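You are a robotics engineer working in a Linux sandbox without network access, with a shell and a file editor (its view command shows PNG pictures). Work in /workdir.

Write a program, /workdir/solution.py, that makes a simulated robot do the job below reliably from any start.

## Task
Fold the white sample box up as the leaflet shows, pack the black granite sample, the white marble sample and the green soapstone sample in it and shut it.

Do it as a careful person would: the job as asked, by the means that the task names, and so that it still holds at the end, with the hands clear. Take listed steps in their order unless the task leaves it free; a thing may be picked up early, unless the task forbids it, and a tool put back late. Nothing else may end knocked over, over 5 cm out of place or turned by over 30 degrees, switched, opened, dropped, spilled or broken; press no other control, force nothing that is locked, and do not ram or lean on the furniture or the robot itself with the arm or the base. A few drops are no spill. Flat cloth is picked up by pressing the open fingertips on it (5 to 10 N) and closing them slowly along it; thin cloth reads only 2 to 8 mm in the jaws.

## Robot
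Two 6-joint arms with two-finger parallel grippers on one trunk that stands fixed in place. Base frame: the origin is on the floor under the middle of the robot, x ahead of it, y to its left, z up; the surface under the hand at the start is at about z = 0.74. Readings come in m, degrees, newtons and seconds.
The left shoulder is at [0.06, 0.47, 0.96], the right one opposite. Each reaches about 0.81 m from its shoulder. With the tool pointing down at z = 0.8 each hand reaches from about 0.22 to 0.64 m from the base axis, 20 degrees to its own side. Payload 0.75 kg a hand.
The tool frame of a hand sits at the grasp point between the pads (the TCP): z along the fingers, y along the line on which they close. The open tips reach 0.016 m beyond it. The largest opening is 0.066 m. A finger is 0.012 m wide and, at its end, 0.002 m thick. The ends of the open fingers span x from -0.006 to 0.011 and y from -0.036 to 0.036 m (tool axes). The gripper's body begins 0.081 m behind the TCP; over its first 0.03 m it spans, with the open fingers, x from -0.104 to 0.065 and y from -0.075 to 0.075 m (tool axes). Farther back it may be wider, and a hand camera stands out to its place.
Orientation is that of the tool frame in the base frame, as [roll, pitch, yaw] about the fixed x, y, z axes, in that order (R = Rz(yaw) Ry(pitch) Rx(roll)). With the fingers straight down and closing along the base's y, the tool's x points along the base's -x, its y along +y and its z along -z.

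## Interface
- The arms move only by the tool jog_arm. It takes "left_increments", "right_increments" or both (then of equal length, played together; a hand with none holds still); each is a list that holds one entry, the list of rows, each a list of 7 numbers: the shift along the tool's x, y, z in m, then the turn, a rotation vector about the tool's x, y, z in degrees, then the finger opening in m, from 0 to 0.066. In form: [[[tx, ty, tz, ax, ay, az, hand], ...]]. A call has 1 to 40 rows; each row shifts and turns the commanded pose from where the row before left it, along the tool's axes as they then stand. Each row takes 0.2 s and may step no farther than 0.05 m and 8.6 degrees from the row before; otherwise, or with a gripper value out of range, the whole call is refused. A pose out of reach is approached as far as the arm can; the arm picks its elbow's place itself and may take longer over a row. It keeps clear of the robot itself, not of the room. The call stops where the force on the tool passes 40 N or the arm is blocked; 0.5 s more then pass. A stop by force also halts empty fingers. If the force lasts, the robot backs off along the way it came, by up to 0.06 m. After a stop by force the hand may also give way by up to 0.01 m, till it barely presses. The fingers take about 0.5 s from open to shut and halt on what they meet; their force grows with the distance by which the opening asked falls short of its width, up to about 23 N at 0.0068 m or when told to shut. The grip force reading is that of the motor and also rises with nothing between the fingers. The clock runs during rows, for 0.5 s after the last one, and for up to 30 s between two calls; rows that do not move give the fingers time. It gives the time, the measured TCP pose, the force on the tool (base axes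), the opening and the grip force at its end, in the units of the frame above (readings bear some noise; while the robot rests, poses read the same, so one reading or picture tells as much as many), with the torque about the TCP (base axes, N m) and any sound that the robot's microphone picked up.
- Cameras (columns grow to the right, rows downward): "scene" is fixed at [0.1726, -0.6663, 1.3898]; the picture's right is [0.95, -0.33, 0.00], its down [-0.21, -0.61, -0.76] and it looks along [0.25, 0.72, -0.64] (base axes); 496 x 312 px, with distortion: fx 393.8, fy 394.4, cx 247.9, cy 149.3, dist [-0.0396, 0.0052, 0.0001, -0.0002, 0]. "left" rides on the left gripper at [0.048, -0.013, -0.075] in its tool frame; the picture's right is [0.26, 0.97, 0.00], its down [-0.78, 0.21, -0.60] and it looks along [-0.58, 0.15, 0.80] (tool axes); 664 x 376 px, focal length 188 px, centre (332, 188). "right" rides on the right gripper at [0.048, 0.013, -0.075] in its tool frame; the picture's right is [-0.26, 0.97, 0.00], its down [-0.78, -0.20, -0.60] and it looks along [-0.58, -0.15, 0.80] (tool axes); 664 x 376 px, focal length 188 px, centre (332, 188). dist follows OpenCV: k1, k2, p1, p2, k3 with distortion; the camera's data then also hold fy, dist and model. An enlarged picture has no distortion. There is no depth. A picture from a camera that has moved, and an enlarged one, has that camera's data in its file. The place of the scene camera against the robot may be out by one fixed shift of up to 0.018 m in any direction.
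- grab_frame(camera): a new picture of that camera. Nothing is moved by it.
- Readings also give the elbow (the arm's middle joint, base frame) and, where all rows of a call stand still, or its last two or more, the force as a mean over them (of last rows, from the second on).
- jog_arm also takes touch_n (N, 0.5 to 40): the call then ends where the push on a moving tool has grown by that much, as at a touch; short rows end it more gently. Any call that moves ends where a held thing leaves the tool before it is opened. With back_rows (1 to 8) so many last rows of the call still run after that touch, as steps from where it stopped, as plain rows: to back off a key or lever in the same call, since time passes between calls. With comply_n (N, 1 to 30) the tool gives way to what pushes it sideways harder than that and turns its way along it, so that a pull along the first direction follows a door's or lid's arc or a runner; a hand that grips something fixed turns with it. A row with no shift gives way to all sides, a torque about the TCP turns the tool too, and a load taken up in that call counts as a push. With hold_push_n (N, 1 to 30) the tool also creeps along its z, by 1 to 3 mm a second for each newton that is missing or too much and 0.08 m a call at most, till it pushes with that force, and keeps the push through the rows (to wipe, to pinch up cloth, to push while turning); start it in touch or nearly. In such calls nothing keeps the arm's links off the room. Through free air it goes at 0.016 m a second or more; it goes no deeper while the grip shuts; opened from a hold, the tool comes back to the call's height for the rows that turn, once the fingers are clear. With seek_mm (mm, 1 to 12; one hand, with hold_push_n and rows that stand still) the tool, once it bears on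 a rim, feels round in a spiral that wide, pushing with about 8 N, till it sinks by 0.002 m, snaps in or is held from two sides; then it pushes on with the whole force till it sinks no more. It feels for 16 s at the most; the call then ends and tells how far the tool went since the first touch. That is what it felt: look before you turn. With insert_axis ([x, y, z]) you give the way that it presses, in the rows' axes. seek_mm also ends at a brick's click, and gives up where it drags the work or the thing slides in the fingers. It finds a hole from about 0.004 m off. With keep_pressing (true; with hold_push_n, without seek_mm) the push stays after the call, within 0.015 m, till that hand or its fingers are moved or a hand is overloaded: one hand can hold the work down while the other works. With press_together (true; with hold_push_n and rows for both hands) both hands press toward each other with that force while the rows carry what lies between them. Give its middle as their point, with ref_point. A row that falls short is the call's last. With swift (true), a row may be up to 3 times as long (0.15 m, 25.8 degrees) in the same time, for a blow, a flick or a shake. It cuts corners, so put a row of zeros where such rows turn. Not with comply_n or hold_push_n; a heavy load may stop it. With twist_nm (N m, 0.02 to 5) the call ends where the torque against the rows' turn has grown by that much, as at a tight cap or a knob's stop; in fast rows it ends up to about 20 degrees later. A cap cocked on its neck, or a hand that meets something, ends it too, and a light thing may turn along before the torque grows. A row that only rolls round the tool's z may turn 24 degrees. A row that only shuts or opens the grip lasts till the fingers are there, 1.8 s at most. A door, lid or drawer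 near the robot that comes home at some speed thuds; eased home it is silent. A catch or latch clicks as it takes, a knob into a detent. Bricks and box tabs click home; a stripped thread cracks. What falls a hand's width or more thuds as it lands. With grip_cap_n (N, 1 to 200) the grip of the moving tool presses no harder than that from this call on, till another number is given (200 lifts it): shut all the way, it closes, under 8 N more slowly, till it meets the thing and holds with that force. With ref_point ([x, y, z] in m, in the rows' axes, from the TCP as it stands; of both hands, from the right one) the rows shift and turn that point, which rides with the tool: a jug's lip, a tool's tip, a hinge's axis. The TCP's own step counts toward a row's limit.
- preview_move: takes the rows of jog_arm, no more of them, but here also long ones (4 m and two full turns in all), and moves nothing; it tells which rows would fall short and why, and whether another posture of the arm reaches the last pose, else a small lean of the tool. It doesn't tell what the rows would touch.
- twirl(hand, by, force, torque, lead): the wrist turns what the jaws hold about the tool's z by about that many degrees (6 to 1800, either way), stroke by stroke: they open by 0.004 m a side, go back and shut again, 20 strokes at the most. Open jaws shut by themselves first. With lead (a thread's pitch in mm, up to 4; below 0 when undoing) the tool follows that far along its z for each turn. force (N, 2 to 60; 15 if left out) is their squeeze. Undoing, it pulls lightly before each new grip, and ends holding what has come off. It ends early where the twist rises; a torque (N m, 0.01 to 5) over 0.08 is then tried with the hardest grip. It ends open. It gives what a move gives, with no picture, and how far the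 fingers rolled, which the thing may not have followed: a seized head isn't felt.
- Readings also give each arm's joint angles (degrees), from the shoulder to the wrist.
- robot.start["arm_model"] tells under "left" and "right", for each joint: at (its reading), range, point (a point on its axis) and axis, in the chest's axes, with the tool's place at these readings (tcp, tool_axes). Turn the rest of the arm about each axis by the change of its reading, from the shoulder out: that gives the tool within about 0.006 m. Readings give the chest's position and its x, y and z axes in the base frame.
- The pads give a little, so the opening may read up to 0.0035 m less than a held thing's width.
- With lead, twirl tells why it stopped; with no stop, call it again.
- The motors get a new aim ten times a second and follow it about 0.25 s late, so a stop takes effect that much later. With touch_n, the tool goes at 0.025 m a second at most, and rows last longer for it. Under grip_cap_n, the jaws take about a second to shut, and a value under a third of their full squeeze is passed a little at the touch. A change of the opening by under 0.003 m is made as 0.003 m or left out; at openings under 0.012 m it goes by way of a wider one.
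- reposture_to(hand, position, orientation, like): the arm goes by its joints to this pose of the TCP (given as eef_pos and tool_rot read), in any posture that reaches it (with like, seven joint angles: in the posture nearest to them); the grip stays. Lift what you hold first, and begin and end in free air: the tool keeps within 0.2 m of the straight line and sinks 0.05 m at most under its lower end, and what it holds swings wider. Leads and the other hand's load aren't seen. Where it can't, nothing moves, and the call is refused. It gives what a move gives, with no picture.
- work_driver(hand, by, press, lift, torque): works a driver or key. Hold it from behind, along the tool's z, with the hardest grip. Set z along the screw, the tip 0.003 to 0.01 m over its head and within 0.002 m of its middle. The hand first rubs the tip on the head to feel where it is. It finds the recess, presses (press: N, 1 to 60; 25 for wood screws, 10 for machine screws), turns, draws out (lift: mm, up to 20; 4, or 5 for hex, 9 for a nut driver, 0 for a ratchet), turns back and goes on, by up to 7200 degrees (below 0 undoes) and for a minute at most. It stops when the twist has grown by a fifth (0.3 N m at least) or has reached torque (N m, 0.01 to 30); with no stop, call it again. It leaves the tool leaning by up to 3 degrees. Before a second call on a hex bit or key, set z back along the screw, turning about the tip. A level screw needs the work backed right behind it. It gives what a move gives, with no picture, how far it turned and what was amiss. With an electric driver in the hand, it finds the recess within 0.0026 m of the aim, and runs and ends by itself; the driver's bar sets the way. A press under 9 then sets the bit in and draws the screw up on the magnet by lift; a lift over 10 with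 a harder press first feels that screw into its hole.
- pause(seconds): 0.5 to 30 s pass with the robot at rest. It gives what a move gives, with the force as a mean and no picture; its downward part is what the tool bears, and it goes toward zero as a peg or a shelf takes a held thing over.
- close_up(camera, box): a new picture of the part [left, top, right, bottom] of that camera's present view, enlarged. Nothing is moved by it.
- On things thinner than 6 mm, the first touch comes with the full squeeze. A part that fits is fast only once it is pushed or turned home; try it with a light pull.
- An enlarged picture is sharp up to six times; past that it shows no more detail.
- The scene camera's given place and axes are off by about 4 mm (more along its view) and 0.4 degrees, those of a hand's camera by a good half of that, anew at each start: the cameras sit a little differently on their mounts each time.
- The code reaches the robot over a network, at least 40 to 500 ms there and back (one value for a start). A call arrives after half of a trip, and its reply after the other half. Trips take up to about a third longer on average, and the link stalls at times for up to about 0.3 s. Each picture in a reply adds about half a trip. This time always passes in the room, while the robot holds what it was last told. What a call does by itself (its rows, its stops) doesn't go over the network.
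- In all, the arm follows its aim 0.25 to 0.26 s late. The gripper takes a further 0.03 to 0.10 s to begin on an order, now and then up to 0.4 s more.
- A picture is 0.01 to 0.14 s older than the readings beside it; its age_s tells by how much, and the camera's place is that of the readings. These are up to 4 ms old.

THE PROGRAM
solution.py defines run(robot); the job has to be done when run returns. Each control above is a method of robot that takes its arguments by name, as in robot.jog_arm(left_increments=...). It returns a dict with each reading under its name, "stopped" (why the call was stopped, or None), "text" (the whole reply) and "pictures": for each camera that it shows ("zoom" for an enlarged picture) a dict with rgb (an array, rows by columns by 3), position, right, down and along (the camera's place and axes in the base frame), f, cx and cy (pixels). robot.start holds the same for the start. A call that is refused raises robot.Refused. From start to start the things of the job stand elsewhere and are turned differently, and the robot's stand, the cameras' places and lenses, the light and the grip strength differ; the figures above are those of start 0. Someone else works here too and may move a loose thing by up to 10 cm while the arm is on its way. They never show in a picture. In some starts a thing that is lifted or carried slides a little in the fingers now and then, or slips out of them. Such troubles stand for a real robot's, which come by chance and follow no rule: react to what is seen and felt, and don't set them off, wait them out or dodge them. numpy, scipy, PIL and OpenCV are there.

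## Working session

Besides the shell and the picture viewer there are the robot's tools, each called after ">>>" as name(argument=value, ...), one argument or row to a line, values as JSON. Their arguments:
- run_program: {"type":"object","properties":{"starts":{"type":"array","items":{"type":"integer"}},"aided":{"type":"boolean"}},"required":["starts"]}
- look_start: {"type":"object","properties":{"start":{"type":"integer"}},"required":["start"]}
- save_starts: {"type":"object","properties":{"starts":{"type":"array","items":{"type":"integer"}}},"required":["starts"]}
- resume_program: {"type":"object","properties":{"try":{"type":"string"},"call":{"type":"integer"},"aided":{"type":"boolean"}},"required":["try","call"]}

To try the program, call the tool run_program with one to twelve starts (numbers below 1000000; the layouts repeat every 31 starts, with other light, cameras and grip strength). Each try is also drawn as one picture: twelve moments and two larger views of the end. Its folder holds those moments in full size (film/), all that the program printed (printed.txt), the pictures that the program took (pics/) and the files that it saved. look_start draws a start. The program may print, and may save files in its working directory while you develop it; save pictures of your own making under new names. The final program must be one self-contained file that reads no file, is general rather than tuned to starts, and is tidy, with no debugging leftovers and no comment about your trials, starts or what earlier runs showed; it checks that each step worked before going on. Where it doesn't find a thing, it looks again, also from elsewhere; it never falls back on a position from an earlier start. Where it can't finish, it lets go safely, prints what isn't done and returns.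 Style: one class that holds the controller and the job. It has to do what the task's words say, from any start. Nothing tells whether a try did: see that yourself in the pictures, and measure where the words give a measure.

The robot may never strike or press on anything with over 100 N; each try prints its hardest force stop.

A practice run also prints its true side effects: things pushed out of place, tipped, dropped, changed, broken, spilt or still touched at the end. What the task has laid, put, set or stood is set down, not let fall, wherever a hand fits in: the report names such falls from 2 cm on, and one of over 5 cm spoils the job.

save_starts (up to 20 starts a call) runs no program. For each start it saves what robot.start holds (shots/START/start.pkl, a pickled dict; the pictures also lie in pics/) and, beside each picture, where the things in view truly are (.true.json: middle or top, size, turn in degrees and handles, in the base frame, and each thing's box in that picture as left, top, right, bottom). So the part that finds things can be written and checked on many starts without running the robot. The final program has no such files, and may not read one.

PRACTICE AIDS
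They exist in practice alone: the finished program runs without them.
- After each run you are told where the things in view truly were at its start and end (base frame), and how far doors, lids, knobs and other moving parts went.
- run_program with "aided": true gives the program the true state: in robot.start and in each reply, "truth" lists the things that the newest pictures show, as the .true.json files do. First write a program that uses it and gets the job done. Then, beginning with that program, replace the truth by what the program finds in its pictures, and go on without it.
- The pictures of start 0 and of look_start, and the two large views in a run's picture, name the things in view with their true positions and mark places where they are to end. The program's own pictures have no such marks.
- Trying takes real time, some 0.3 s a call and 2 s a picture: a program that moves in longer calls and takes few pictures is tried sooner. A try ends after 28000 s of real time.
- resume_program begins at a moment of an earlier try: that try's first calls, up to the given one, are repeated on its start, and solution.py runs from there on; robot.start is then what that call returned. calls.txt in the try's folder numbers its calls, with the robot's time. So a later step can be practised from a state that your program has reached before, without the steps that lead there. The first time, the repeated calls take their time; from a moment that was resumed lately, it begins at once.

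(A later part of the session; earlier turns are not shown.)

View /workdir/runs/047_start0/film.png

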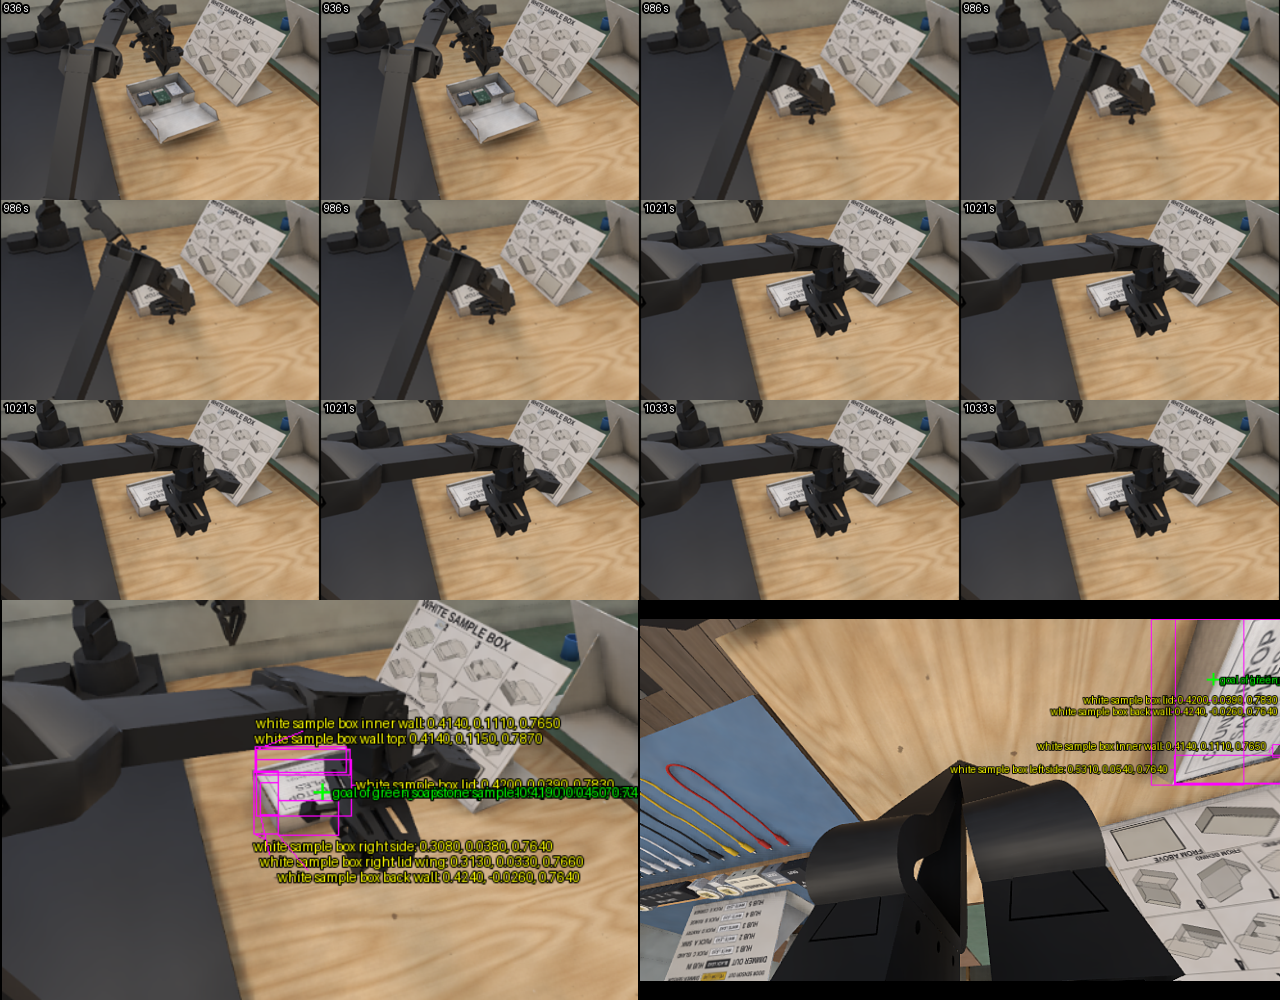

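```bash
cd /workdir && wc -l src/*.py tools/*.py && cat src/00_head.py src/10_arm.py
```

```text
   167 src/00_head.py
   178 src/10_arm.py
   267 src/20_see.py
   163 src/30_plan.py
   492 src/40_fold.py
   169 src/50_pack.py
    19 tools/a1.py
    39 tools/a2.py
    39 tools/a3.py
    10 tools/b.py
   160 tools/dev.py
    27 tools/e1.py
    26 tools/e2.py
    30 tools/e3.py
    27 tools/fake.py
    36 tools/kin.py
    21 tools/lay.py
    15 tools/mont.py
    78 tools/old_pinch.py
    28 tools/r1.py
    29 tools/r2.py
    28 tools/r3.py
    80 tools/vis.py
    39 tools/x1.py
    51 tools/x2.py
    26 tools/x3.py
    34 tools/x4.py
    25 tools/x5.py
    48 tools/x6.py
    49 tools/x7.py
    75 tools/x8.py
  2475 total
"""Folds a roll-end mailer box from its flat blank, packs three stone samples in it and shuts it."""

import itertools

import cv2
import numpy as np
from scipy.ndimage import uniform_filter
from scipy.spatial import ConvexHull
from scipy.spatial.transform import Rotation

MM = 0.001
DEG = np.pi / 180
TABLE = 0.74
CARD = 3 * MM
STONE = np.array([75, 50, 18]) * MM
HANDS = ("left", "right")
OTHER = {"left": "right", "right": "left"}
EX, EY, EZ = np.eye(3)
DOWN = np.diag([-1.0, 1.0, -1.0])

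# The arms: links, joint stiffness (N m / rad) and the half width of each joint's friction band.
MIRROR = {"left": -1.0, "right": 1.0}
UPPER_ARM, UPPER_ARM_BEND, FOREARM, WRIST_TO_TCP = 0.30585, 11.23 * DEG, 0.3, 0.1998
JOINTS = [0, 1, 3, 4, 5, 6]
STIFFNESS = np.array([72.0, 280.0, 230.0, 52.0, 52.0, 22.0])
FRICTION_BAND = np.array([0.3, 0.7, 0.45, 0.2, 0.15, 0.3]) * DEG
OPEN = 0.066
TIP = np.array([4.5, 0.0, 16.0]) * MM
MOUNT = {"left": ([47.7, -12.65, -75.0], [-31.16, -24.0, 72.44]),
         "right": ([47.7, 12.65, -75.0], [-25.68, -33.39, 100.79])}

# The shape of a hand in its tool frame, in mm: blocks by their corners, and a finger by its
# half width and its thickness at several distances from its end. The robot's own body is a slab.
HAND_BLOCKS = (((-20, -75, -106), (30, 75, -76)), ((30, -34, -95), (65, 34, -69)),
               ((-106, -22, -145), (-20, 22, -97)), ((-32, -36, -220), (36, 36, -100)))
FINGER = ((0, 5, 2), (20, 12, 10), (40, 19, 19), (58, 28, 25), (74, 30, 25))
BODY_FRONT, BODY_TOP = 0.185, 0.87

# The blank in mm, lying flat: x along the box, y toward the lid. R is the side at +x, L the side at -x.
# Each panel: parent, a point of its crease, the crease's axis, its outline and which edges of that are not cut.
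PANELS = {
    "base": (None, (0, 0), (1, 0), [(-111.5, -71.5), (111.5, -71.5), (111.5, 71.5), (-111.5, 71.5)], (0, 1, 2, 3)),
    "front": ("base", (0, -71.5), (-1, 0),
              [(-111.5, -71.5), (111.5, -71.5), (113, -76), (113, -116.5), (-113, -116.5), (-113, -76)], (0, 3)),
    "top": ("front", (0, -116.5), (-1, 0),
            [(-108.6, -116.5), (108.6, -116.5), (108.6, -123.4), (-108.6, -123.4)], (0, 2)),
    "inner": ("top", (0, -123.4), (-1, 0),
              [(-108.6, -123.4), (108.6, -123.4), (106, -166.5), (79, -166.5), (77, -169.5), (46, -169.5),
               (44, -166.5), (-44, -166.5), (-46, -169.5), (-77, -169.5), (-79, -166.5), (-106, -166.5)], (0,)),
    "back": ("base", (0, 71.5), (1, 0), [(-111.5, 71.5), (111.5, 71.5), (111.5, 116.6), (-111.5, 116.6)], (0, 2)),
    "lid": ("back", (0, 116.6), (1, 0),
            [(-107.3, 116.6), (107.3, 116.6), (107.3, 249.8), (-107.3, 249.8)], (0, 1, 2, 3)),
    "flap": ("lid", (0, 249.8), (1, 0), [(-102.3, 249.8), (102.3, 249.8), (90.8, 286.3), (-90.8, 286.3)], (0,)),
}
for _end, _s in (("R", 1), ("L", -1)):
    for _name, _parent, _pivot, _axis, _outline, _uncut in (
            ("side", "base", (111.5, 0), (0, -_s),
             [(111.5, 68.2), (111.5, -68.2), (156.6, -68.2), (156.6, 68.2)], (0, 1, 3)),
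            ("front ear", "side" + _end, (135, -68.2), (-1, 0),
             [(114.9, -68.2), (154.8, -68.2), (154.8, -105.5), (144.8, -126), (114.9, -126)], (0,)),
            ("back ear", "side" + _end, (135, 68.2), (1, 0),
             [(114.9, 68.2), (154.8, 68.2), (154.8, 100.5), (145, 119.5), (114.9, 119.5)], (0,)),
            ("wing", "lid", (107.3, 183), (0, -_s),
             [(107.3, 242.7), (107.3, 122.5), (114.5, 124), (120.3, 128), (127, 135), (135, 147), (143.7, 163),
              (143.7, 228)], (0,))):
        PANELS[_name + _end] = (_parent, (_s * _pivot[0], _pivot[1]), _axis,
                                [(_s * x, y) for x, y in _outline], _uncut)
NAMES = list(PANELS)
WIDTH = {name: width * MM for name, width in (("sideR", 45.1), ("sideL", 45.1), ("front", 45.0), ("inner", 43.1),
                                              ("wingR", 36.4), ("wingL", 36.4), ("flap", 36.5))}
ALONG = {"sideR": (0, 25, -25, 50, -50), "sideL": (0, 25, -25, 50, -50), "inner": (0, 22, -22, 92, -92),
         "wingR": (12, 32, -8), "wingL": (-12, -32, 8), "flap": (0, 35, -35, 70, -70)}
PINCH_PUSH, PINCH_BIAS, PINCH_GRIP = 23.0, 6.0, 15.0
OVERBEND = {"side": 172, "wing": 174, "flap": 135, "fron": 150, "back": 178}
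HOOK_DEPTH, HOOK_PUSH = 11 * MM, 5.0
SLOT = (43.5, 80.0, -67.7, -62.7)

# Strokes: the force that holds the card down, the roll and opening of a hooking hand, and a clearance that is ample.
HOLD_DOWN, HOOK_ROLL, HOOK_GAP, AMPLE = 22.0, -6.0, 0.045, 8 * MM
TUCK_ROLL = 4.0
DRAG_LEAD = np.array([15 * MM, 15 * MM, 6 * DEG])
LID_AJAR, LID_LEVER = 67.0, 62 * MM
BERTHS, CARRY = (-62, 0, 62), 58 * MM

# Where the estimated quantities lie in the state vector.
ARM_AT = {"left": 0, "right": 15}     # six joint offsets, camera shift, camera turn, shift of the stand
SCENE_AT, SHAKE_AT, BOX_AT, FOLD_AT = 30, 36, 42, 45
STATE_SIZE = FOLD_AT + len(NAMES)


class Trouble(Exception):
    """A step cannot be done as things stand."""


class Upset(Trouble):
    """A stroke went wrong, but may be tried again after a new look."""


def turn(vector):
    """The rotation matrix of a rotation vector."""
    return cv2.Rodrigues(np.array(vector, float))[0]


def turn_vector(matrix):
    return Rotation.from_matrix(matrix).as_rotvec()


def frame(axes=np.eye(3), origin=(0, 0, 0)):
    pose = np.eye(4)
    pose[:3, :3], pose[:3, 3] = axes, origin
    return pose


def raised(poses, height):
    poses = np.array(poses)
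    poses[..., 2, 3] += height
    return poses


def carry(pose, points):
    """Points given in a frame, in that frame's parent."""
    return np.asarray(points) @ pose[:3, :3].T + pose[:3, 3]


def unit(vector):
    return np.asarray(vector, float) / (np.linalg.norm(vector, axis=-1, keepdims=True) + 1e-12)


def between(a, b, share):
    """The pose a share of the way from a to b."""
    return frame(a[:3, :3] @ turn(share * turn_vector(a[:3, :3].T @ b[:3, :3])),
                 a[:3, 3] + share * (b[:3, 3] - a[:3, 3]))


def sample(image, pixels):
    return cv2.remap(image, pixels[..., 0].astype("f4"), pixels[..., 1].astype("f4"), cv2.INTER_LINEAR,
                     borderMode=cv2.BORDER_REPLICATE)


class Job:
    """The controller of both arms, the estimate of the box, and the steps of the job."""

    def __init__(self, robot):
        self.robot = robot
        start = robot.start
        self.shoulder = {h: np.array(start["arm_model"][h]["point"][1]) + start["chest position"] for h in HANDS}
        self.limits = np.array(start["arm_model"]["left"]["range"])[JOINTS] * DEG
        self.state = np.zeros(STATE_SIZE)
        arm = [1.5 * DEG] * 6 + [3 * MM] * 3 + [0.3 * DEG] * 3 + [1 * MM] * 3
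        self.cov = np.diag(np.square(2 * arm + [10 * MM] * 3 + [0.4 * DEG] * 3 + [0] * (STATE_SIZE - SHAKE_AT)))
        self.joints, self.reply = {}, None
        self.note(start)
        self.command = {h: self.read_pose(start, h) for h in HANDS}
        self.gap = {h: OPEN for h in HANDS}
        self.heading = {h: np.zeros(6) for h in HANDS}
        self.goal = {h: self.joints[h].copy() for h in HANDS}
        self.load = {h: np.zeros(6) for h in HANDS}
        self.band = {h: np.c_[np.zeros(6), FRICTION_BAND] for h in HANDS}
        self.band_cov = {h: np.array([np.diag([(0.4 * DEG) ** 2, (0.4 * w) ** 2]) for w in FRICTION_BAND])
                         for h in HANDS}
        self.seen_at = {h: self.joints[h].copy() for h in HANDS}
        self.edges, self.skin = self.model_edges(), self.model_skin()
        corners = self.hand_corners(OPEN)
        corners = corners[corners[:, 2] < -0.02]
        self.hull = corners[ConvexHull(corners).vertices]
        self.leaflet, self.stones, self.holding = None, {}, None

    # ---------------------------------------------------------------- the arms

    def chain(self, hand, q):
        """The tool's pose at these joint angles, with a point on each joint's axis and the axis."""
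        s = MIRROR[hand]
        waist = turn(EZ * s * q[0])
        fore = waist @ turn(EY * (q[1] + q[2] - np.pi / 2))
        rolled = fore @ turn(EX * s * q[3])
        last = rolled @ turn(EY * q[4]) @ turn(EX * s * q[5])
        shoulder = self.shoulder[hand]
        elbow = shoulder + UPPER_ARM * (waist @ turn(EY * (q[1] + UPPER_ARM_BEND)))[:, 2]
        wrist = elbow + FOREARM * fore[:, 0]
        pose = frame(np.c_[-last[:, 2], last[:, 1], last[:, 0]], wrist + WRIST_TO_TCP * last[:, 0])
        return (pose, np.array([shoulder, shoulder, elbow, wrist, wrist, wrist]),
                np.array([s * EZ, waist[:, 1], waist[:, 1], s * fore[:, 0], rolled[:, 1], s * last[:, 0]]))

    def solve(self, hand, poses):
        """The joint angles of one or many tool poses, and by how much they keep inside the joints' ranges."""
        s = MIRROR[hand]
        wrist = poses[..., :3, 3] - WRIST_TO_TCP * poses[..., :3, 2] - self.shoulder[hand]
        azimuth = np.arctan2(wrist[..., 1], wrist[..., 0])
        out, up = np.hypot(wrist[..., 0], wrist[..., 1]), wrist[..., 2]
        span = np.hypot(out, up)
        rise = np.arctan2(up, out)
        at_shoulder = np.arccos(np.clip((span ** 2 + UPPER_ARM ** 2 - FOREARM ** 2) / (2 * span * UPPER_ARM), -1, 1))
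        at_wrist = np.arccos(np.clip((span ** 2 + FOREARM ** 2 - UPPER_ARM ** 2) / (2 * span * FOREARM), -1, 1))
        lean, dip = np.pi / 2 - rise - at_shoulder - UPPER_ARM_BEND, at_wrist - rise
        ca, sa, cd, sd = np.cos(azimuth), np.sin(azimuth), np.cos(dip), np.sin(dip)
        fore = np.stack([np.stack([ca * cd, sa * cd, -sd], -1), np.stack([-sa, ca, 0 * ca], -1),
                         np.stack([ca * sd, sa * sd, cd], -1)], -2)
        m = fore @ poses[..., :3, :3]
        q = np.stack([s * azimuth, lean, dip - lean + np.pi / 2, s * np.arctan2(m[..., 1, 2], -m[..., 2, 2]),
                      np.arccos(np.clip(m[..., 0, 2], -1, 1)), s * np.arctan2(m[..., 0, 1], -m[..., 0, 0])], -1)
        room = np.minimum(q - self.limits[:, 0], self.limits[:, 1] - q).min(-1)
        return q, np.minimum(room, np.minimum(at_shoulder + at_wrist - 12 * DEG, q[..., 4] - 12 * DEG))

    @staticmethod
    def read_pose(reply, hand):
        return frame(Rotation.from_euler("xyz", reply[hand + "_tool_rot"], degrees=True).as_matrix(),
                     reply[hand + "_eef_pos"])

    def note(self, reply):
        self.reply = reply
        for hand in HANDS:
            self.joints[hand] = self.solve(hand, self.read_pose(reply, hand))[0]

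    def true_chain(self, hand, q=None):
        """As chain, for the joint readings q, corrected by what the pictures have shown."""
        own = self.state[ARM_AT[hand]:]
        pose, points, axes = self.chain(hand, (self.joints[hand] if q is None else q) + own[:6])
        pose[:3, 3] += own[12:15]
        return pose, points + own[12:15], axes

    def tool(self, hand):
        return self.true_chain(hand)[0]

    def readings_for(self, hand, poses):
        """The joint readings at which the tool truly has these poses, and the room left in the joints."""
        own = self.state[ARM_AT[hand]:]
        shifted = np.array(poses)
        shifted[..., :3, 3] -= own[12:15]
        q, room = self.solve(hand, shifted)
        return q - own[:6], room

    def force(self, hand):
        return np.array(self.reply[hand + "_wrist_force"])

    def opening(self, hand):
        return self.reply[hand + "_finger_gap"]

    def waypoints(self, hand, poses, step, push=None, gap=None, at=TIP):
        """Joint goals, joint loads and openings, one per row, along true poses; the last rows are short.

        push (a force) and gap are given once, or once for each pose.
        """
        pushes = np.broadcast_to(np.zeros(3) if push is None else push, (len(poses), 3))
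        gaps = np.broadcast_to(self.gap[hand] if gap is None else gap, len(poses))
        here, path, along = self.true_chain(hand, self.goal[hand])[0], [], []
        for k, pose in enumerate(poses):
            swing = np.linalg.norm(turn_vector(here[:3, :3].T @ pose[:3, :3]))
            length = max(np.linalg.norm(pose[:3, 3] - here[:3, 3]), swing * min(0.22, step / (2.5 * DEG)))
            count = int(np.ceil(max(length / step, swing / (6.5 * DEG), 1e-3)))
            shares = list(np.arange(1, count + 1) / count)
            if k == len(poses) - 1 and length / count > 6 * MM:
                shares[-1:] = [1 - 0.4 / count, 1 - 0.1 / count, 1]
            path += [between(here, pose, share) for share in shares]
            along += [k - 1 + share for share in shares]
            here = pose
        q, room = self.readings_for(hand, np.array(path))
        if room.min() < 0 or np.abs(np.diff(np.vstack([self.goal[hand], q]), axis=0)).max() > 60 * DEG:
            raise Trouble(f"the {hand} hand cannot reach along its way")
        keys, points = np.arange(len(poses)), []
        for angles, place in zip(q, along):
            pose, centres, axes = self.chain(hand, angles)
            force = [np.interp(place, keys, column) for column in pushes.T]
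            points.append((angles, np.cross(axes, carry(pose, at) - centres) @ force / STIFFNESS,
                           np.interp(place, keys, gaps), np.array(force)))
        return points

    def rows_for(self, hand, points):
        """Rows that lead each joint by its friction band and load, so that it arrives at its goal."""
        rows, last = [], np.where(self.load[hand] == 0, self.joints[hand], self.goal[hand])
        for q, load, gap, *_ in points:
            moved = np.abs(q - last) > 0.04 * DEG
            self.heading[hand] = np.where(moved, np.sign(q - last), self.heading[hand])
            last = np.where(moved, q, last)
            lead = self.band[hand][:, 0] + self.heading[hand] * self.band[hand][:, 1]
            wanted = np.clip(q + lead + load, self.limits[:, 0] + DEG, self.limits[:, 1] - DEG)
            pose, before = self.chain(hand, wanted)[0], self.command[hand]
            count = int(np.ceil(max(np.linalg.norm(pose[:3, 3] - before[:3, 3]) / 0.048, 1e-3,
                                    np.linalg.norm(turn_vector(before[:3, :3].T @ pose[:3, :3])) / (8.4 * DEG))))
            for k in range(count):
                after = between(before, pose, (k + 1) / count)
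                step = np.linalg.inv(self.command[hand]) @ after
                rows.append([*map(float, step[:3, 3]), *map(float, turn_vector(step[:3, :3]) / DEG), float(gap)])
                self.command[hand] = after
            self.goal[hand], self.load[hand], self.gap[hand] = q, load, gap
        return rows

    def play(self, rows, **options):
        """Sends rows for one or both hands. Tells whether all were played; if not, starts afresh from the readings."""
        length = max(len(r) for r in rows.values())
        rows = {h: r + [[0.0] * 6 + r[-1][6:]] * (length - len(r)) for h, r in rows.items()}
        for first in range(0, length, 40):
            reply = self.robot.jog_arm(**{h + "_increments": [r[first:first + 40]] for h, r in rows.items()},
                                       **options)
            self.note(reply)
            if reply["stopped"] or "out of reach" in reply["text"]:
                for hand in HANDS:
                    self.command[hand], self.goal[hand] = self.read_pose(reply, hand), self.joints[hand].copy()
                    self.load[hand] = np.zeros(6)
                return False
        return True

    def learn_friction(self, hand, before):
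        """After a move through free air: how far each moving joint came to rest behind its command."""
        trail = self.solve(hand, self.command[hand])[0] - self.joints[hand]
        travel = self.joints[hand] - before
        for j in range(6):
            cov = self.band_cov[hand][j]
            cov[0, 0] += (0.004 * np.linalg.norm(travel[1:5])) ** 2 + (0.03 * DEG) ** 2
            if travel[j] * self.heading[hand][j] > 0.15 * DEG:
                row = np.array([1.0, self.heading[hand][j]])
                gain = cov @ row / (row @ cov @ row + (0.15 * DEG) ** 2)
                self.band[hand][j] += gain * np.clip(trail[j] - row @ self.band[hand][j], -DEG, DEG)
                self.band[hand][j, 1] = max(self.band[hand][j, 1], 0.0)
                cov -= np.outer(gain, row @ cov)

    def move(self, hand, poses, step=0.03, gap=None, push=None, free=False, at=TIP, **options):
        """Takes the tool along true poses. push is a force for the tips to exert; free says that nothing is touched."""
        return self.move_both({hand: poses}, step, {hand: gap}, {hand: push}, free, at, **options)

    def move_both(self, paths, step=0.03, gaps=None, pushes=None, free=False, at=TIP, **options):
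        before = dict(self.joints)
        points = {h: self.waypoints(h, np.reshape(p, (-1, 4, 4)), step, (pushes or {}).get(h), (gaps or {}).get(h), at)
                  for h, p in paths.items()}
        rows = {hand: self.rows_for(hand, points[hand]) for hand in paths}
        done = self.play(rows, **options)
        if done and free:
            for hand in paths:
                self.learn_friction(hand, before[hand])
        return done

    def miss(self, hand, pose):
        """From where the tips would be in this pose to where they are."""
        return carry(self.tool(hand), TIP) - carry(pose, TIP)

    def settle(self, hand, pose, within=1 * MM):
        """Brings the tips exactly to a pose in free air."""
        for _ in range(3):
            if np.linalg.norm(self.miss(hand, pose)) < within:
                break
            self.move(hand, pose, 0.006, free=True)

    def set_gap(self, hand, gap, **options):
        self.gap[hand] = gap
        return self.play({hand: [[0.0] * 6 + [float(gap)]]}, **options)
```

```bash
cd /workdir && cat src/20_see.py src/30_plan.py
```

```text
    # ---------------------------------------------------------------- the model of the box

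    @staticmethod
    def model_edges(spacing=4 * MM):
        """Points on the blank's cut edges: panel number, place, outward direction, and whether wood lies beyond."""
        found = []

        def add(name, a, b, outward, wide):
            count = max(1, int(np.linalg.norm(b - a) / spacing))
            for share in (np.arange(count) + 0.5) / count:
                found.append((NAMES.index(name), *(a + share * (b - a)), 0, *outward, 0, wide))

        for name, (_, _, _, outline, uncut) in PANELS.items():
            corners = np.array(outline) * MM
            following = np.roll(corners, -1, 0)
            sense = np.sign(np.sum(corners[:, 0] * following[:, 1] - corners[:, 1] * following[:, 0]))
            for k, (a, b) in enumerate(zip(corners, following)):
                if k not in uncut:
                    along = unit(b - a)
                    slit = name in ("front", "back") or ("ear" in name and k == 4)
                    add(name, a, b, sense * np.array([along[1], -along[0]]), not slit)
        for s in (1, -1):
            for y, outward in ((SLOT[2], 1), (SLOT[3], -1)):
                add("base", np.array([s * SLOT[0], y]) * MM, np.array([s * SLOT[1], y]) * MM, (0, outward), False)
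        found = np.array(found)
        return found[:, 0].astype(int), found[:, 1:4], found[:, 4:7], found[:, 7] > 0

    def box(self):
        """The frame of the box: the middle of its base, on the table."""
        x, y, yaw = self.state[BOX_AT:BOX_AT + 3]
        return frame(turn(EZ * yaw), (x, y, TABLE))

    def fold(self, name):
        return self.state[FOLD_AT + NAMES.index(name)] / DEG

    def panel_poses(self, folds=None):
        """For each panel, the pose that takes the flat blank's coordinates to the room. folds overrides angles."""
        poses = {}
        for name, (parent, pivot, axis, _, _) in PANELS.items():
            if parent is None:
                poses[name] = self.box()
            else:
                angle = (folds or {}).get(name, self.fold(name))
                axes, pivot = turn(np.r_[axis, 0] * angle * DEG), np.r_[np.array(pivot) * MM, CARD / 2]
                poses[name] = poses[parent] @ frame(axes, pivot - axes @ pivot)
        return poses

    def doubt(self, index, spread, value=None):
        """Forgets what is known of one estimated quantity."""
        self.cov[index], self.cov[:, index] = 0, 0
        self.cov[index, index] = spread ** 2
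        if value is not None:
            self.state[index] = value

    def doubt_box(self, shift, yaw):
        for k, spread in enumerate((shift, shift, yaw)):
            self.cov[BOX_AT + k, BOX_AT + k] += spread ** 2

    def expect(self, name, angle, spread):
        self.doubt(FOLD_AT + NAMES.index(name), spread * DEG, angle * DEG)

    # ---------------------------------------------------------------- the cameras

    def take(self, camera):
        """A picture, with the channels that the searches use."""
        return self.prepare(camera, self.robot.grab_frame(camera=camera)["pictures"][camera])

    def prepare(self, camera, picture):
        rgb = cv2.GaussianBlur(picture["rgb"].astype("f4"), (0, 0), 0.7)
        bright = np.percentile(rgb.max(2), 90)
        dark = cv2.morphologyEx((rgb.max(2) < 0.3 * bright).astype("u1"), cv2.MORPH_OPEN, np.ones((7, 7), "u1"))
        view = dict(picture, camera=camera, smooth=rgb, blue=rgb[..., 2] / bright, grey=rgb.mean(2) / bright,
                    warmth=(rgb[..., 0] - rgb[..., 2]) / (rgb[..., 0] + rgb[..., 2] + 10),
                    masked=cv2.dilate(dark, np.ones((7, 7), "u1")))
        if camera in HANDS:
            view["joints"], view["gap"] = self.joints[camera].copy(), self.opening(camera)
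        return view

    def mount(self, hand):
        own = self.state[ARM_AT[hand]:]
        shift, axes = MOUNT[hand]
        return frame(turn(np.array(axes) * DEG) @ turn(own[9:12]), np.array(shift) * MM + own[6:9])

    def camera(self, view):
        """The camera's pose, and its twist (velocity at the origin, rate of turn) for each estimated quantity."""
        twists = np.zeros((STATE_SIZE, 6))

        def spin(index, axes, point):
            twists[index:index + len(axes)] = np.c_[np.cross(point, axes), axes]

        if view["camera"] == "scene":
            own = self.state[SCENE_AT:]
            axes = Rotation.from_matrix(np.c_[view["right"], view["down"], view["along"]]).as_matrix()
            pose = frame(turn(own[3:6]) @ axes, view["position"] + own[:3])
            twists[SCENE_AT:SCENE_AT + 3, :3] = np.eye(3)
            spin(SCENE_AT + 3, np.eye(3), pose[:3, 3])
            return pose, twists
        hand, shake = view["camera"], self.state[SHAKE_AT:SHAKE_AT + 6]
        at = ARM_AT[hand]
        tool, points, axes = self.true_chain(hand, view["joints"])
        tool = frame(turn(shake[3:]) @ tool[:3, :3], tool[:3, 3] + shake[:3])
        pose = tool @ self.mount(hand)
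        spin(at, axes, points)
        twists[at + 6:at + 9, :3] = tool[:3, :3].T
        spin(at + 9, pose[:3, :3].T, pose[:3, 3])
        twists[at + 12:at + 15, :3] = twists[SHAKE_AT:SHAKE_AT + 3, :3] = np.eye(3)
        spin(SHAKE_AT + 3, np.eye(3), tool[:3, 3])
        return pose, twists

    @staticmethod
    def project(view, pose, points):
        """Pixels and depths of points."""
        local = (np.asarray(points) - pose[:3, 3]) @ pose[:3, :3]
        flat = local[..., :2] / np.maximum(local[..., 2:], 1e-3)
        if view.get("dist") is not None:
            square = np.minimum(np.sum(flat ** 2, -1, keepdims=True), 2.0)
            flat = flat * (1 + view["dist"][0] * square + view["dist"][1] * square ** 2)
        return flat * (view["f"], view.get("fy", view["f"])) + (view["cx"] - 0.5, view["cy"] - 0.5), local[..., 2]

    def across(self, view, pose, points, along, outward):
        """Pixels of edge points, the edge's outward normal in the picture, and how a shift in the room moves it."""
        pixels, depth = self.project(view, pose, points)
        slope = np.stack([self.project(view, pose, points + 1e-4 * e)[0] - pixels for e in np.eye(3)], -1) / 1e-4
        tangent = unit(np.einsum("nij,nj->ni", slope, along))
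        normal = np.c_[tangent[:, 1], -tangent[:, 0]]
        normal *= np.sign(np.einsum("ni,nij,nj->n", normal, slope, outward))[:, None]
        size = np.array(view["grey"].shape[::-1])
        inside = (depth > 0.02) & (pixels > 3).all(1) & (pixels < size - 4).all(1)
        return pixels, normal, np.einsum("ni,nij->nj", normal, slope), inside

    def hidden(self, eye, points, poses):
        """Which points lie behind a panel, as seen from the eye."""
        behind = np.zeros(len(points), bool)
        for name, pose in poses.items():
            back = np.linalg.inv(pose)
            start, ends = carry(back, eye) - EZ * CARD / 2, carry(back, points) - EZ * CARD / 2
            crossing = (start[2] * ends[:, 2] < 0) & (np.abs(ends[:, 2]) > 0.6 * CARD)
            hit = start[:2] + (ends[crossing, :2] - start[:2]) * (start[2] / (start[2] - ends[crossing, 2:]))
            behind[crossing] |= self.outside_by(name, hit) < 2 * MM
        return behind

    @staticmethod
    def outside_by(name, points):
        """How far points in a panel's plane lie outside its convex outline; below zero inside."""
        corners = cv2.convexHull(np.array(PANELS[name][3], "f4"))[:, 0] * MM
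        along = unit(np.roll(corners, -1, 0) - corners)
        normals = np.c_[along[:, 1], -along[:, 0]]
        return (points @ normals.T - np.sum(corners * normals, 1)).max(-1)

    def box_points(self, view, folds=None, visible_only=True):
        """The cut edges on the faces that the camera sees: pixels, normals, derivatives by the state, and which show."""
        owner, flat, outward, _ = self.edges
        pose, twists = self.camera(view)
        poses = self.panel_poses(folds)
        stack = np.array([poses[name] for name in NAMES])
        axes, origin = stack[owner, :3, :3], stack[owner, :3, 3]
        points = np.einsum("nij,nj->ni", axes, flat + EZ * CARD / 2) + origin
        facing = np.sum(unit(pose[:3, 3] - points) * axes[:, :, 2], 1)
        points += axes[:, :, 2] * np.sign(facing)[:, None] * CARD / 2
        outward = np.einsum("nij,nj->ni", axes, outward)
        pixels, normal, slope, shows = self.across(view, pose, points, np.cross(outward, axes[:, :, 2]), outward)
        shows &= np.abs(facing) > 0.12
        if visible_only:
            shows[shows] = ~self.hidden(pose[:3, 3], points[shows], poses)
        wrench = np.c_[slope, np.cross(points, slope)]
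        jacobian = -wrench @ twists.T
        jacobian[:, BOX_AT:BOX_AT + 2] = slope[:, :2]
        jacobian[:, BOX_AT + 2] = wrench @ np.r_[np.cross(poses["base"][:3, 3], EZ), EZ]
        moves = np.eye(len(NAMES), dtype=bool)
        for k, name in enumerate(NAMES[1:], 1):
            parent, pivot, axis = PANELS[name][:3]
            moves[k] |= moves[NAMES.index(parent)]
            axis, pivot = poses[name][:3, :3] @ np.r_[axis, 0], carry(poses[name], np.r_[np.array(pivot) * MM, CARD / 2])
            jacobian[:, FOLD_AT + k] = wrench @ np.r_[np.cross(pivot, axis), axis]
        jacobian[:, FOLD_AT:] *= moves[owner]
        return pixels, normal, jacobian, shows

    def finger_points(self, view):
        """As box_points, for the outline of the two open fingertips in their own hand's picture."""
        hand = view["camera"]
        points, along, outward = [], [], []
        for s in (1, -1):
            near, far = np.array([9.0, s * 500 * view["gap"], 16]), np.array([-0.6, s * 500 * view["gap"], 16])
            for a, b, out in ((near, far, EZ), (far, far + (-8.8, s * 2.4, -25), -EX),
                              (near + (0, s * 2.5, 0), near + (5.3, s * 12.6, -25), EX + s * EY)):
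                for share in np.linspace(0.2, 0.8, 6):
                    points.append((a + share * (b - a)) * MM)
                    along.append(unit(b - a))
                    outward.append(out)
        points, pose = np.array(points), self.mount(hand)
        pixels, normal, slope, shows = self.across(view, pose, points, np.array(along), np.array(outward, float))
        jacobian = np.zeros((len(points), STATE_SIZE))
        at = ARM_AT[hand]
        jacobian[:, at + 6:at + 9] = -slope
        jacobian[:, at + 9:at + 12] = -np.cross(points - pose[:3, 3], slope) @ pose[:3, :3]
        return pixels, normal, jacobian, shows

    @staticmethod
    def strongest_step(image, mask, pixels, normal, reach, width, least):
        """Along each normal, where the image falls most steeply within reach: offsets, and which are clear."""
        pitch = 1.0 if reach.max() > 8 else 0.5
        offsets = np.arange(-np.ceil(reach.max()) - 3, np.ceil(reach.max()) + 3.01, pitch)
        grid = pixels[:, None] + normal[:, None] * offsets[None, :, None]
        drop = sample(image, grid - normal[:, None] * width / 2) - sample(image, grid + normal[:, None] * width / 2)
        if mask is not None:
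            drop *= sample(mask, grid) == 0
        peak = np.zeros_like(drop)
        peak[:, 1:-1] = drop[:, 1:-1] * ((drop[:, 1:-1] >= drop[:, :-2]) & (drop[:, 1:-1] >= drop[:, 2:]))
        peak *= np.abs(offsets) <= reach[:, None]
        best = np.clip((peak * np.exp(-0.5 * (offsets / reach[:, None]) ** 2)).argmax(1), 1, len(offsets) - 2)
        a, b, c = (drop[np.arange(len(best)), best + k] for k in (-1, 0, 1))
        clear = (peak[np.arange(len(best)), best] > least) & (a > 0) & (c > 0)
        return offsets[best] + pitch * np.clip(0.5 * (a - c) / (a - 2 * b + c - 1e-9), -1, 1), clear

    def adjust(self, view, model, measure, limits):
        """Fits the estimate to the edges of a picture, from coarse to fine. Returns which show and which fit."""
        prior, cov = self.state.copy(), self.cov
        fitting = shows = None
        gain = np.zeros_like(cov)
        for limit in limits:
            pixels, normal, jacobian, shows = model(view)
            reach = np.clip(2.5 + 3 * np.sqrt(np.sum(jacobian @ cov * jacobian, 1)), 0, limit)
            fitting = np.zeros(len(shows), bool)
            if not shows.any():
                break
            used = np.flatnonzero(shows)
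            offset, clear = measure(view, used, pixels[used], normal[used], reach[used])
            used, offset = used[clear], offset[clear]
            jacobian, scale = jacobian[used], np.maximum(reach[used] / 4, 0.7)
            target = offset + jacobian @ (self.state - prior)
            error = offset / 2
            for _ in range(5):
                weight = 1 / (1 + (error / scale) ** 2) / np.maximum(scale, 1.0) ** 2
                information = jacobian.T @ (jacobian * weight[:, None])
                gain = np.linalg.solve(np.eye(STATE_SIZE) + cov @ information, cov)
                change = gain @ (jacobian.T @ (weight * target))
                error = target - jacobian @ change
            self.state = prior + change
            fitting[used] = np.abs(error) < 1.2
        if fitting.any():
            self.cov = (gain + gain.T) / 2
        return shows, fitting

    def measure_card(self, view, used, pixels, normal, reach):
        fine = self.strongest_step(view["blue"], view["masked"], pixels, normal, np.minimum(reach, 8), 1.0, 0.035)
        if reach.max() <= 8:
            return fine
        offset, clear = self.strongest_step(-view["warmth"], view["masked"], pixels, normal, reach, 4.0, 0.08)
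        return np.where(reach > 8, offset, fine[0]), np.where(reach > 8, clear & self.edges[3][used], fine[1])

    def measure_fingers(self, view, _, pixels, normal, reach):
        return self.strongest_step(-view["grey"], None, pixels, normal, reach, 1.0, 0.08)

    def observe(self, view):
        """Corrects the arm, the box and its folds by one picture. Returns which edge points show and which fit."""
        hand = view["camera"]
        for k in range(6):
            self.doubt(SHAKE_AT + k, 0.4 * MM if k < 3 else 0.12 * DEG, 0.0)
        if hand in HANDS:
            travel = np.linalg.norm((view["joints"] - self.seen_at[hand]) * (1, 1, 1, 1, 1, 0.3))
            joints = np.arange(6) + ARM_AT[hand]
            self.cov[joints, joints] += (0.1 * DEG) ** 2 * min(travel, 1.5)
            self.seen_at[hand] = view["joints"]
        shows, fitting = self.adjust(view, self.box_points, self.measure_card, (40, 28, 18, 12, 8, 5, 3, 3))
        shows &= sample(view["masked"], self.box_points(view, visible_only=False)[0][None])[0] == 0
        return shows, fitting

    # ---------------------------------------------------------------- room for the hands

    @staticmethod
    def hand_corners(gap):
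        """Points on the outline of a hand, in its tool frame."""
        blocks = [corner for block in HAND_BLOCKS for corner in itertools.product(
            *(np.linspace(low, high, 2 + (high - low) // 60) for low, high in zip(*block)))]
        fingers = [(4.5 + sx * width, sy * (gap / 2 / MM + y), 16 - back) for back, width, thick in FINGER
                   for sx in (1, -1) for sy in (1, -1) for y in (0, thick)]
        return np.array(blocks + fingers) * MM

    @staticmethod
    def hand_distance(points, gap, spare=0.0):
        """How far points given in the tool frame lie outside the hand; the last stretch of the fingers is spared."""
        x, y, z = (points[..., k] / np.float32(MM) for k in range(3))
        back, aside = 16 - z, np.abs(y) - gap / 2 / MM
        distance = np.maximum.reduce([spare / MM - back, back - 92, -aside, aside - 25, (aside - 2 - 0.42 * back) * 0.92,
                                      np.abs(x - 4.5) - 30, (np.abs(x - 4.5) - 5 - 0.36 * back) * 0.94])
        for low, high in HAND_BLOCKS:
            np.minimum(distance, np.maximum.reduce([low[0] - x, x - high[0], low[1] - y, y - high[1],
                                                    low[2] - z, z - high[2]]), out=distance)
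        return distance * MM

    def arm_points(self, hand, pose=None, gap=None):
        """Points on a hand and its forearm, as it stands or in a pose."""
        q = self.joints[hand] if pose is None else self.readings_for(hand, pose)[0]
        pose, points, _ = self.true_chain(hand, q)
        corners = self.hand_corners(self.gap[hand] if gap is None else gap)
        ring = np.vstack([np.eye(3), -np.eye(3)]) * 0.03
        forearm = [points[3] + share * (points[2] - points[3]) + ring for share in (0, 0.15, 0.3, 0.5, 0.75)]
        return np.vstack([carry(pose, corners)] + forearm)

    def card_points(self, folds=None, without=()):
        """Points on the stones and on the panels that stand off the table."""
        poses = self.panel_poses(folds)
        points = np.vstack([carry(poses[name], self.skin[name]) for name in NAMES if name not in without]
                           + [carry(pose, self.skin["stone"]) for name, pose in self.stones.items() if name not in without])
        return points[points[:, 2] > TABLE + 6 * MM]

    @staticmethod
    def model_skin():
        """For each panel, points in its middle plane: close together on its outline, sparse inside."""
        skin = {"stone": np.mgrid[-1:1:8j, -1:1:6j, 1:1:1j].reshape(3, -1).T * STONE / 2}
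        for name, (_, _, _, outline, _) in PANELS.items():
            corners = np.array(outline)
            rim = [np.linspace(a, b, int(np.linalg.norm(b - a) / 8) + 1, endpoint=False)
                   for a, b in zip(corners, np.roll(corners, -1, 0))]
            low, high = corners.min(0), corners.max(0)
            grid = np.mgrid[low[0] + 11:high[0] - 5:15, low[1] + 11:high[1] - 5:15].reshape(2, -1).T
            flat = np.vstack(rim + [grid[Job.outside_by(name, grid * MM) < 0]])
            skin[name] = np.c_[flat * MM, np.full(len(flat), CARD / 2)]
        return skin

    def leaflet_distance(self, points):
        if self.leaflet is None:
            return np.ones(points.shape[:-1])
        local = carry(np.linalg.inv(self.leaflet), points)
        return np.maximum.reduce([local[..., 2], np.abs(local[..., 0]) - 0.21, local[..., 1] - 0.3])

    def open_room(self, poses):
        """How far a hand in these poses keeps from the table, the robot's body and the leaflet, less the margins."""
        corners = self.hull @ np.swapaxes(poses[..., :3, :3], -1, -2) + poses[..., None, :3, 3]
        body = np.maximum(corners[..., 0] - BODY_FRONT, corners[..., 2] - BODY_TOP)
        return np.minimum.reduce([corners[..., 2] - TABLE - 8 * MM, body, self.leaflet_distance(corners) - 12 * MM]).min(-1)

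    def narrow(self, room, poses, gap, points, margin, spare=0.0):
        """Lowers the room of each pose to the hand's distance from some points, less a margin."""
        alive = np.flatnonzero(room > -10 * MM)
        if len(points) and len(alive):
            low, high = poses[alive, :3, 3].min(0) - 0.24, poses[alive, :3, 3].max(0) + 0.24
            points = points[((points > low) & (points < high)).all(1)].astype("f4")
            for part in np.array_split(alive, 1 + len(alive) * len(points) // 200000):
                local = (points - poses[part, None, :3, 3].astype("f4")) @ poses[part, :3, :3].astype("f4")
                room[part] = np.minimum(room[part], self.hand_distance(local, gap, spare).min(1, initial=1) - margin)

    def room(self, hand, poses, gap, near=(), far=(), spare=0.0, reach=True):
        """The clearance of a hand in each of many poses, less the margin that each kind of obstacle calls for.

        near are points of things that the hand works among, far are points of things to stay well clear of.
        """
        room = self.open_room(poses)
        if reach:
            room = np.minimum(room, 0.2 * (self.readings_for(hand, poses)[1] - 2 * DEG))
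        self.narrow(room, poses, gap, near, 2.5 * MM, spare)
        self.narrow(room, poses, gap, far, 15 * MM)
        return room

    @staticmethod
    def attitudes(most=60, pitch=10, rolls=12):
        """Tool orientations that lean up to so many degrees from straight down."""
        leans = [(a, b, 0) for a in range(-most, most + 1, pitch) for b in range(-most, most + 1, pitch)
                 if np.hypot(a, b) <= most + 1]
        spins = Rotation.from_rotvec(np.outer(np.arange(rolls) * 2 * np.pi / rolls, EZ)).as_matrix()
        axes = Rotation.from_rotvec(np.array(leans) * DEG).as_matrix()[:, None] @ spins @ np.diag([-1.0, 1, -1])
        return axes.reshape(-1, 3, 3)

    @staticmethod
    def poses_at(point, axes, local=TIP):
        """Tool poses with these axes that have the tool's point local at a point of the room."""
        origin = point - (axes @ local[..., None])[..., 0]
        poses = np.zeros(origin.shape[:-1] + (4, 4))
        poses[..., :3, :3], poses[..., :3, 3], poses[..., 3, 3] = axes, origin, 1
        return poses

    def spot(self, x, y, z):
        """A point of the box's frame, given in mm, in the room."""
        return carry(self.box(), np.array([x, y, z]) * MM)

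    def place(self, point, down, closing, local=TIP):
        """The tool's pose with its point local at a point of the box's frame (mm), along and closing as given there."""
        z = unit(down)
        y = unit(closing - z * (z @ closing))
        axes = np.c_[np.cross(y, z), y, z]
        return self.box() @ frame(axes, np.array(point) * MM - axes @ local)

    def others(self, hand):
        """Points on the other arm."""
        return self.arm_points(OTHER[hand])

    def joint_path(self, hand, start, end, pace):
        """Joint readings, one per row, straight in the joints; the last rows are short."""
        shift = np.linalg.norm(self.chain(hand, start)[0][:3, 3] - self.chain(hand, end)[0][:3, 3])
        count = int(np.ceil(max(shift / pace, np.abs(end - start).max() / (7 * DEG), 1e-3)))
        return [start + (end - start) * share / count for share in np.r_[1:count, count - 0.4, count - 0.1, count]]

    def travel(self, hand, pose, gap=None):
        """Takes the hand to a pose: straight out from among things, across through free air, and straight in."""
        near, far = self.card_points(), self.others(hand)
        gaps = self.gap[hand], self.gap[hand] if gap is None else gap

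        def clearance(poses, widths):
            room = np.min([self.room(hand, poses, width, near, far, reach=False) for width in widths], 0)
            return np.minimum(room, poses[:, 2, 3] + poses[:, 2, :3] @ TIP - TABLE - CARD)

        def outlets(start, width):
            found = []
            for size, up in [(0, 1)] + list(itertools.product((0.03, 0.06, 0.1, 0.16), (1, 0.5, 0))):
                leg = np.array([frame(start[:3, :3], start[:3, 3] + share * size * unit(up * EZ - (1 - up) * start[:3, 2]))
                                for share in np.linspace(0, 1, 2 + int(size / 0.012))])
                q, slack = self.readings_for(hand, leg)
                if slack.min() > 0 and np.abs(np.diff(q, axis=0)).max() < 40 * DEG or size == 0:
                    room = clearance(leg, [width])
                    found.append((size + 0.01 * (1 - up) + 30 * max(0, min(room[0], 4 * MM) - room.min() - 1 * MM), q[-1]))
            return found

        if self.readings_for(hand, pose)[1] < 0:
            raise Trouble(f"the {hand} hand cannot reach where it is needed")
        ways, best = itertools.product(outlets(self.tool(hand), gaps[0]), outlets(pose, gaps[1])), None
        for (out, first), (back, second) in sorted(ways, key=lambda way: way[0][0] + way[1][0]):
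            if best is not None and out + back >= best[0]:
                break
            across = np.array([self.true_chain(hand, q)[0] for q in [first] + self.joint_path(hand, first, second, 0.02)])
            cost = out + back + 15 * max(0, 0.02 - clearance(across, set(gaps)).min())
            if best is None or cost < best[0]:
                best = cost, first, second
        before, stops, points = self.joints[hand], [self.goal[hand], *best[1:], self.readings_for(hand, pose)[0]], []
        for leg, (a, b) in enumerate(zip(stops, stops[1:])):
            if np.abs(b - (before if leg == 0 else a)).max() > 1e-4 or leg == 1:
                path = self.joint_path(hand, a, b, 0.04 if leg == 1 else 0.02)
                points += [(q, np.zeros(6), gaps[leg > 0]) for q in path]
        if not self.play({hand: self.rows_for(hand, points)}):
            raise Upset(f"the {hand} hand was stopped on its way")
        self.learn_friction(hand, before)
```

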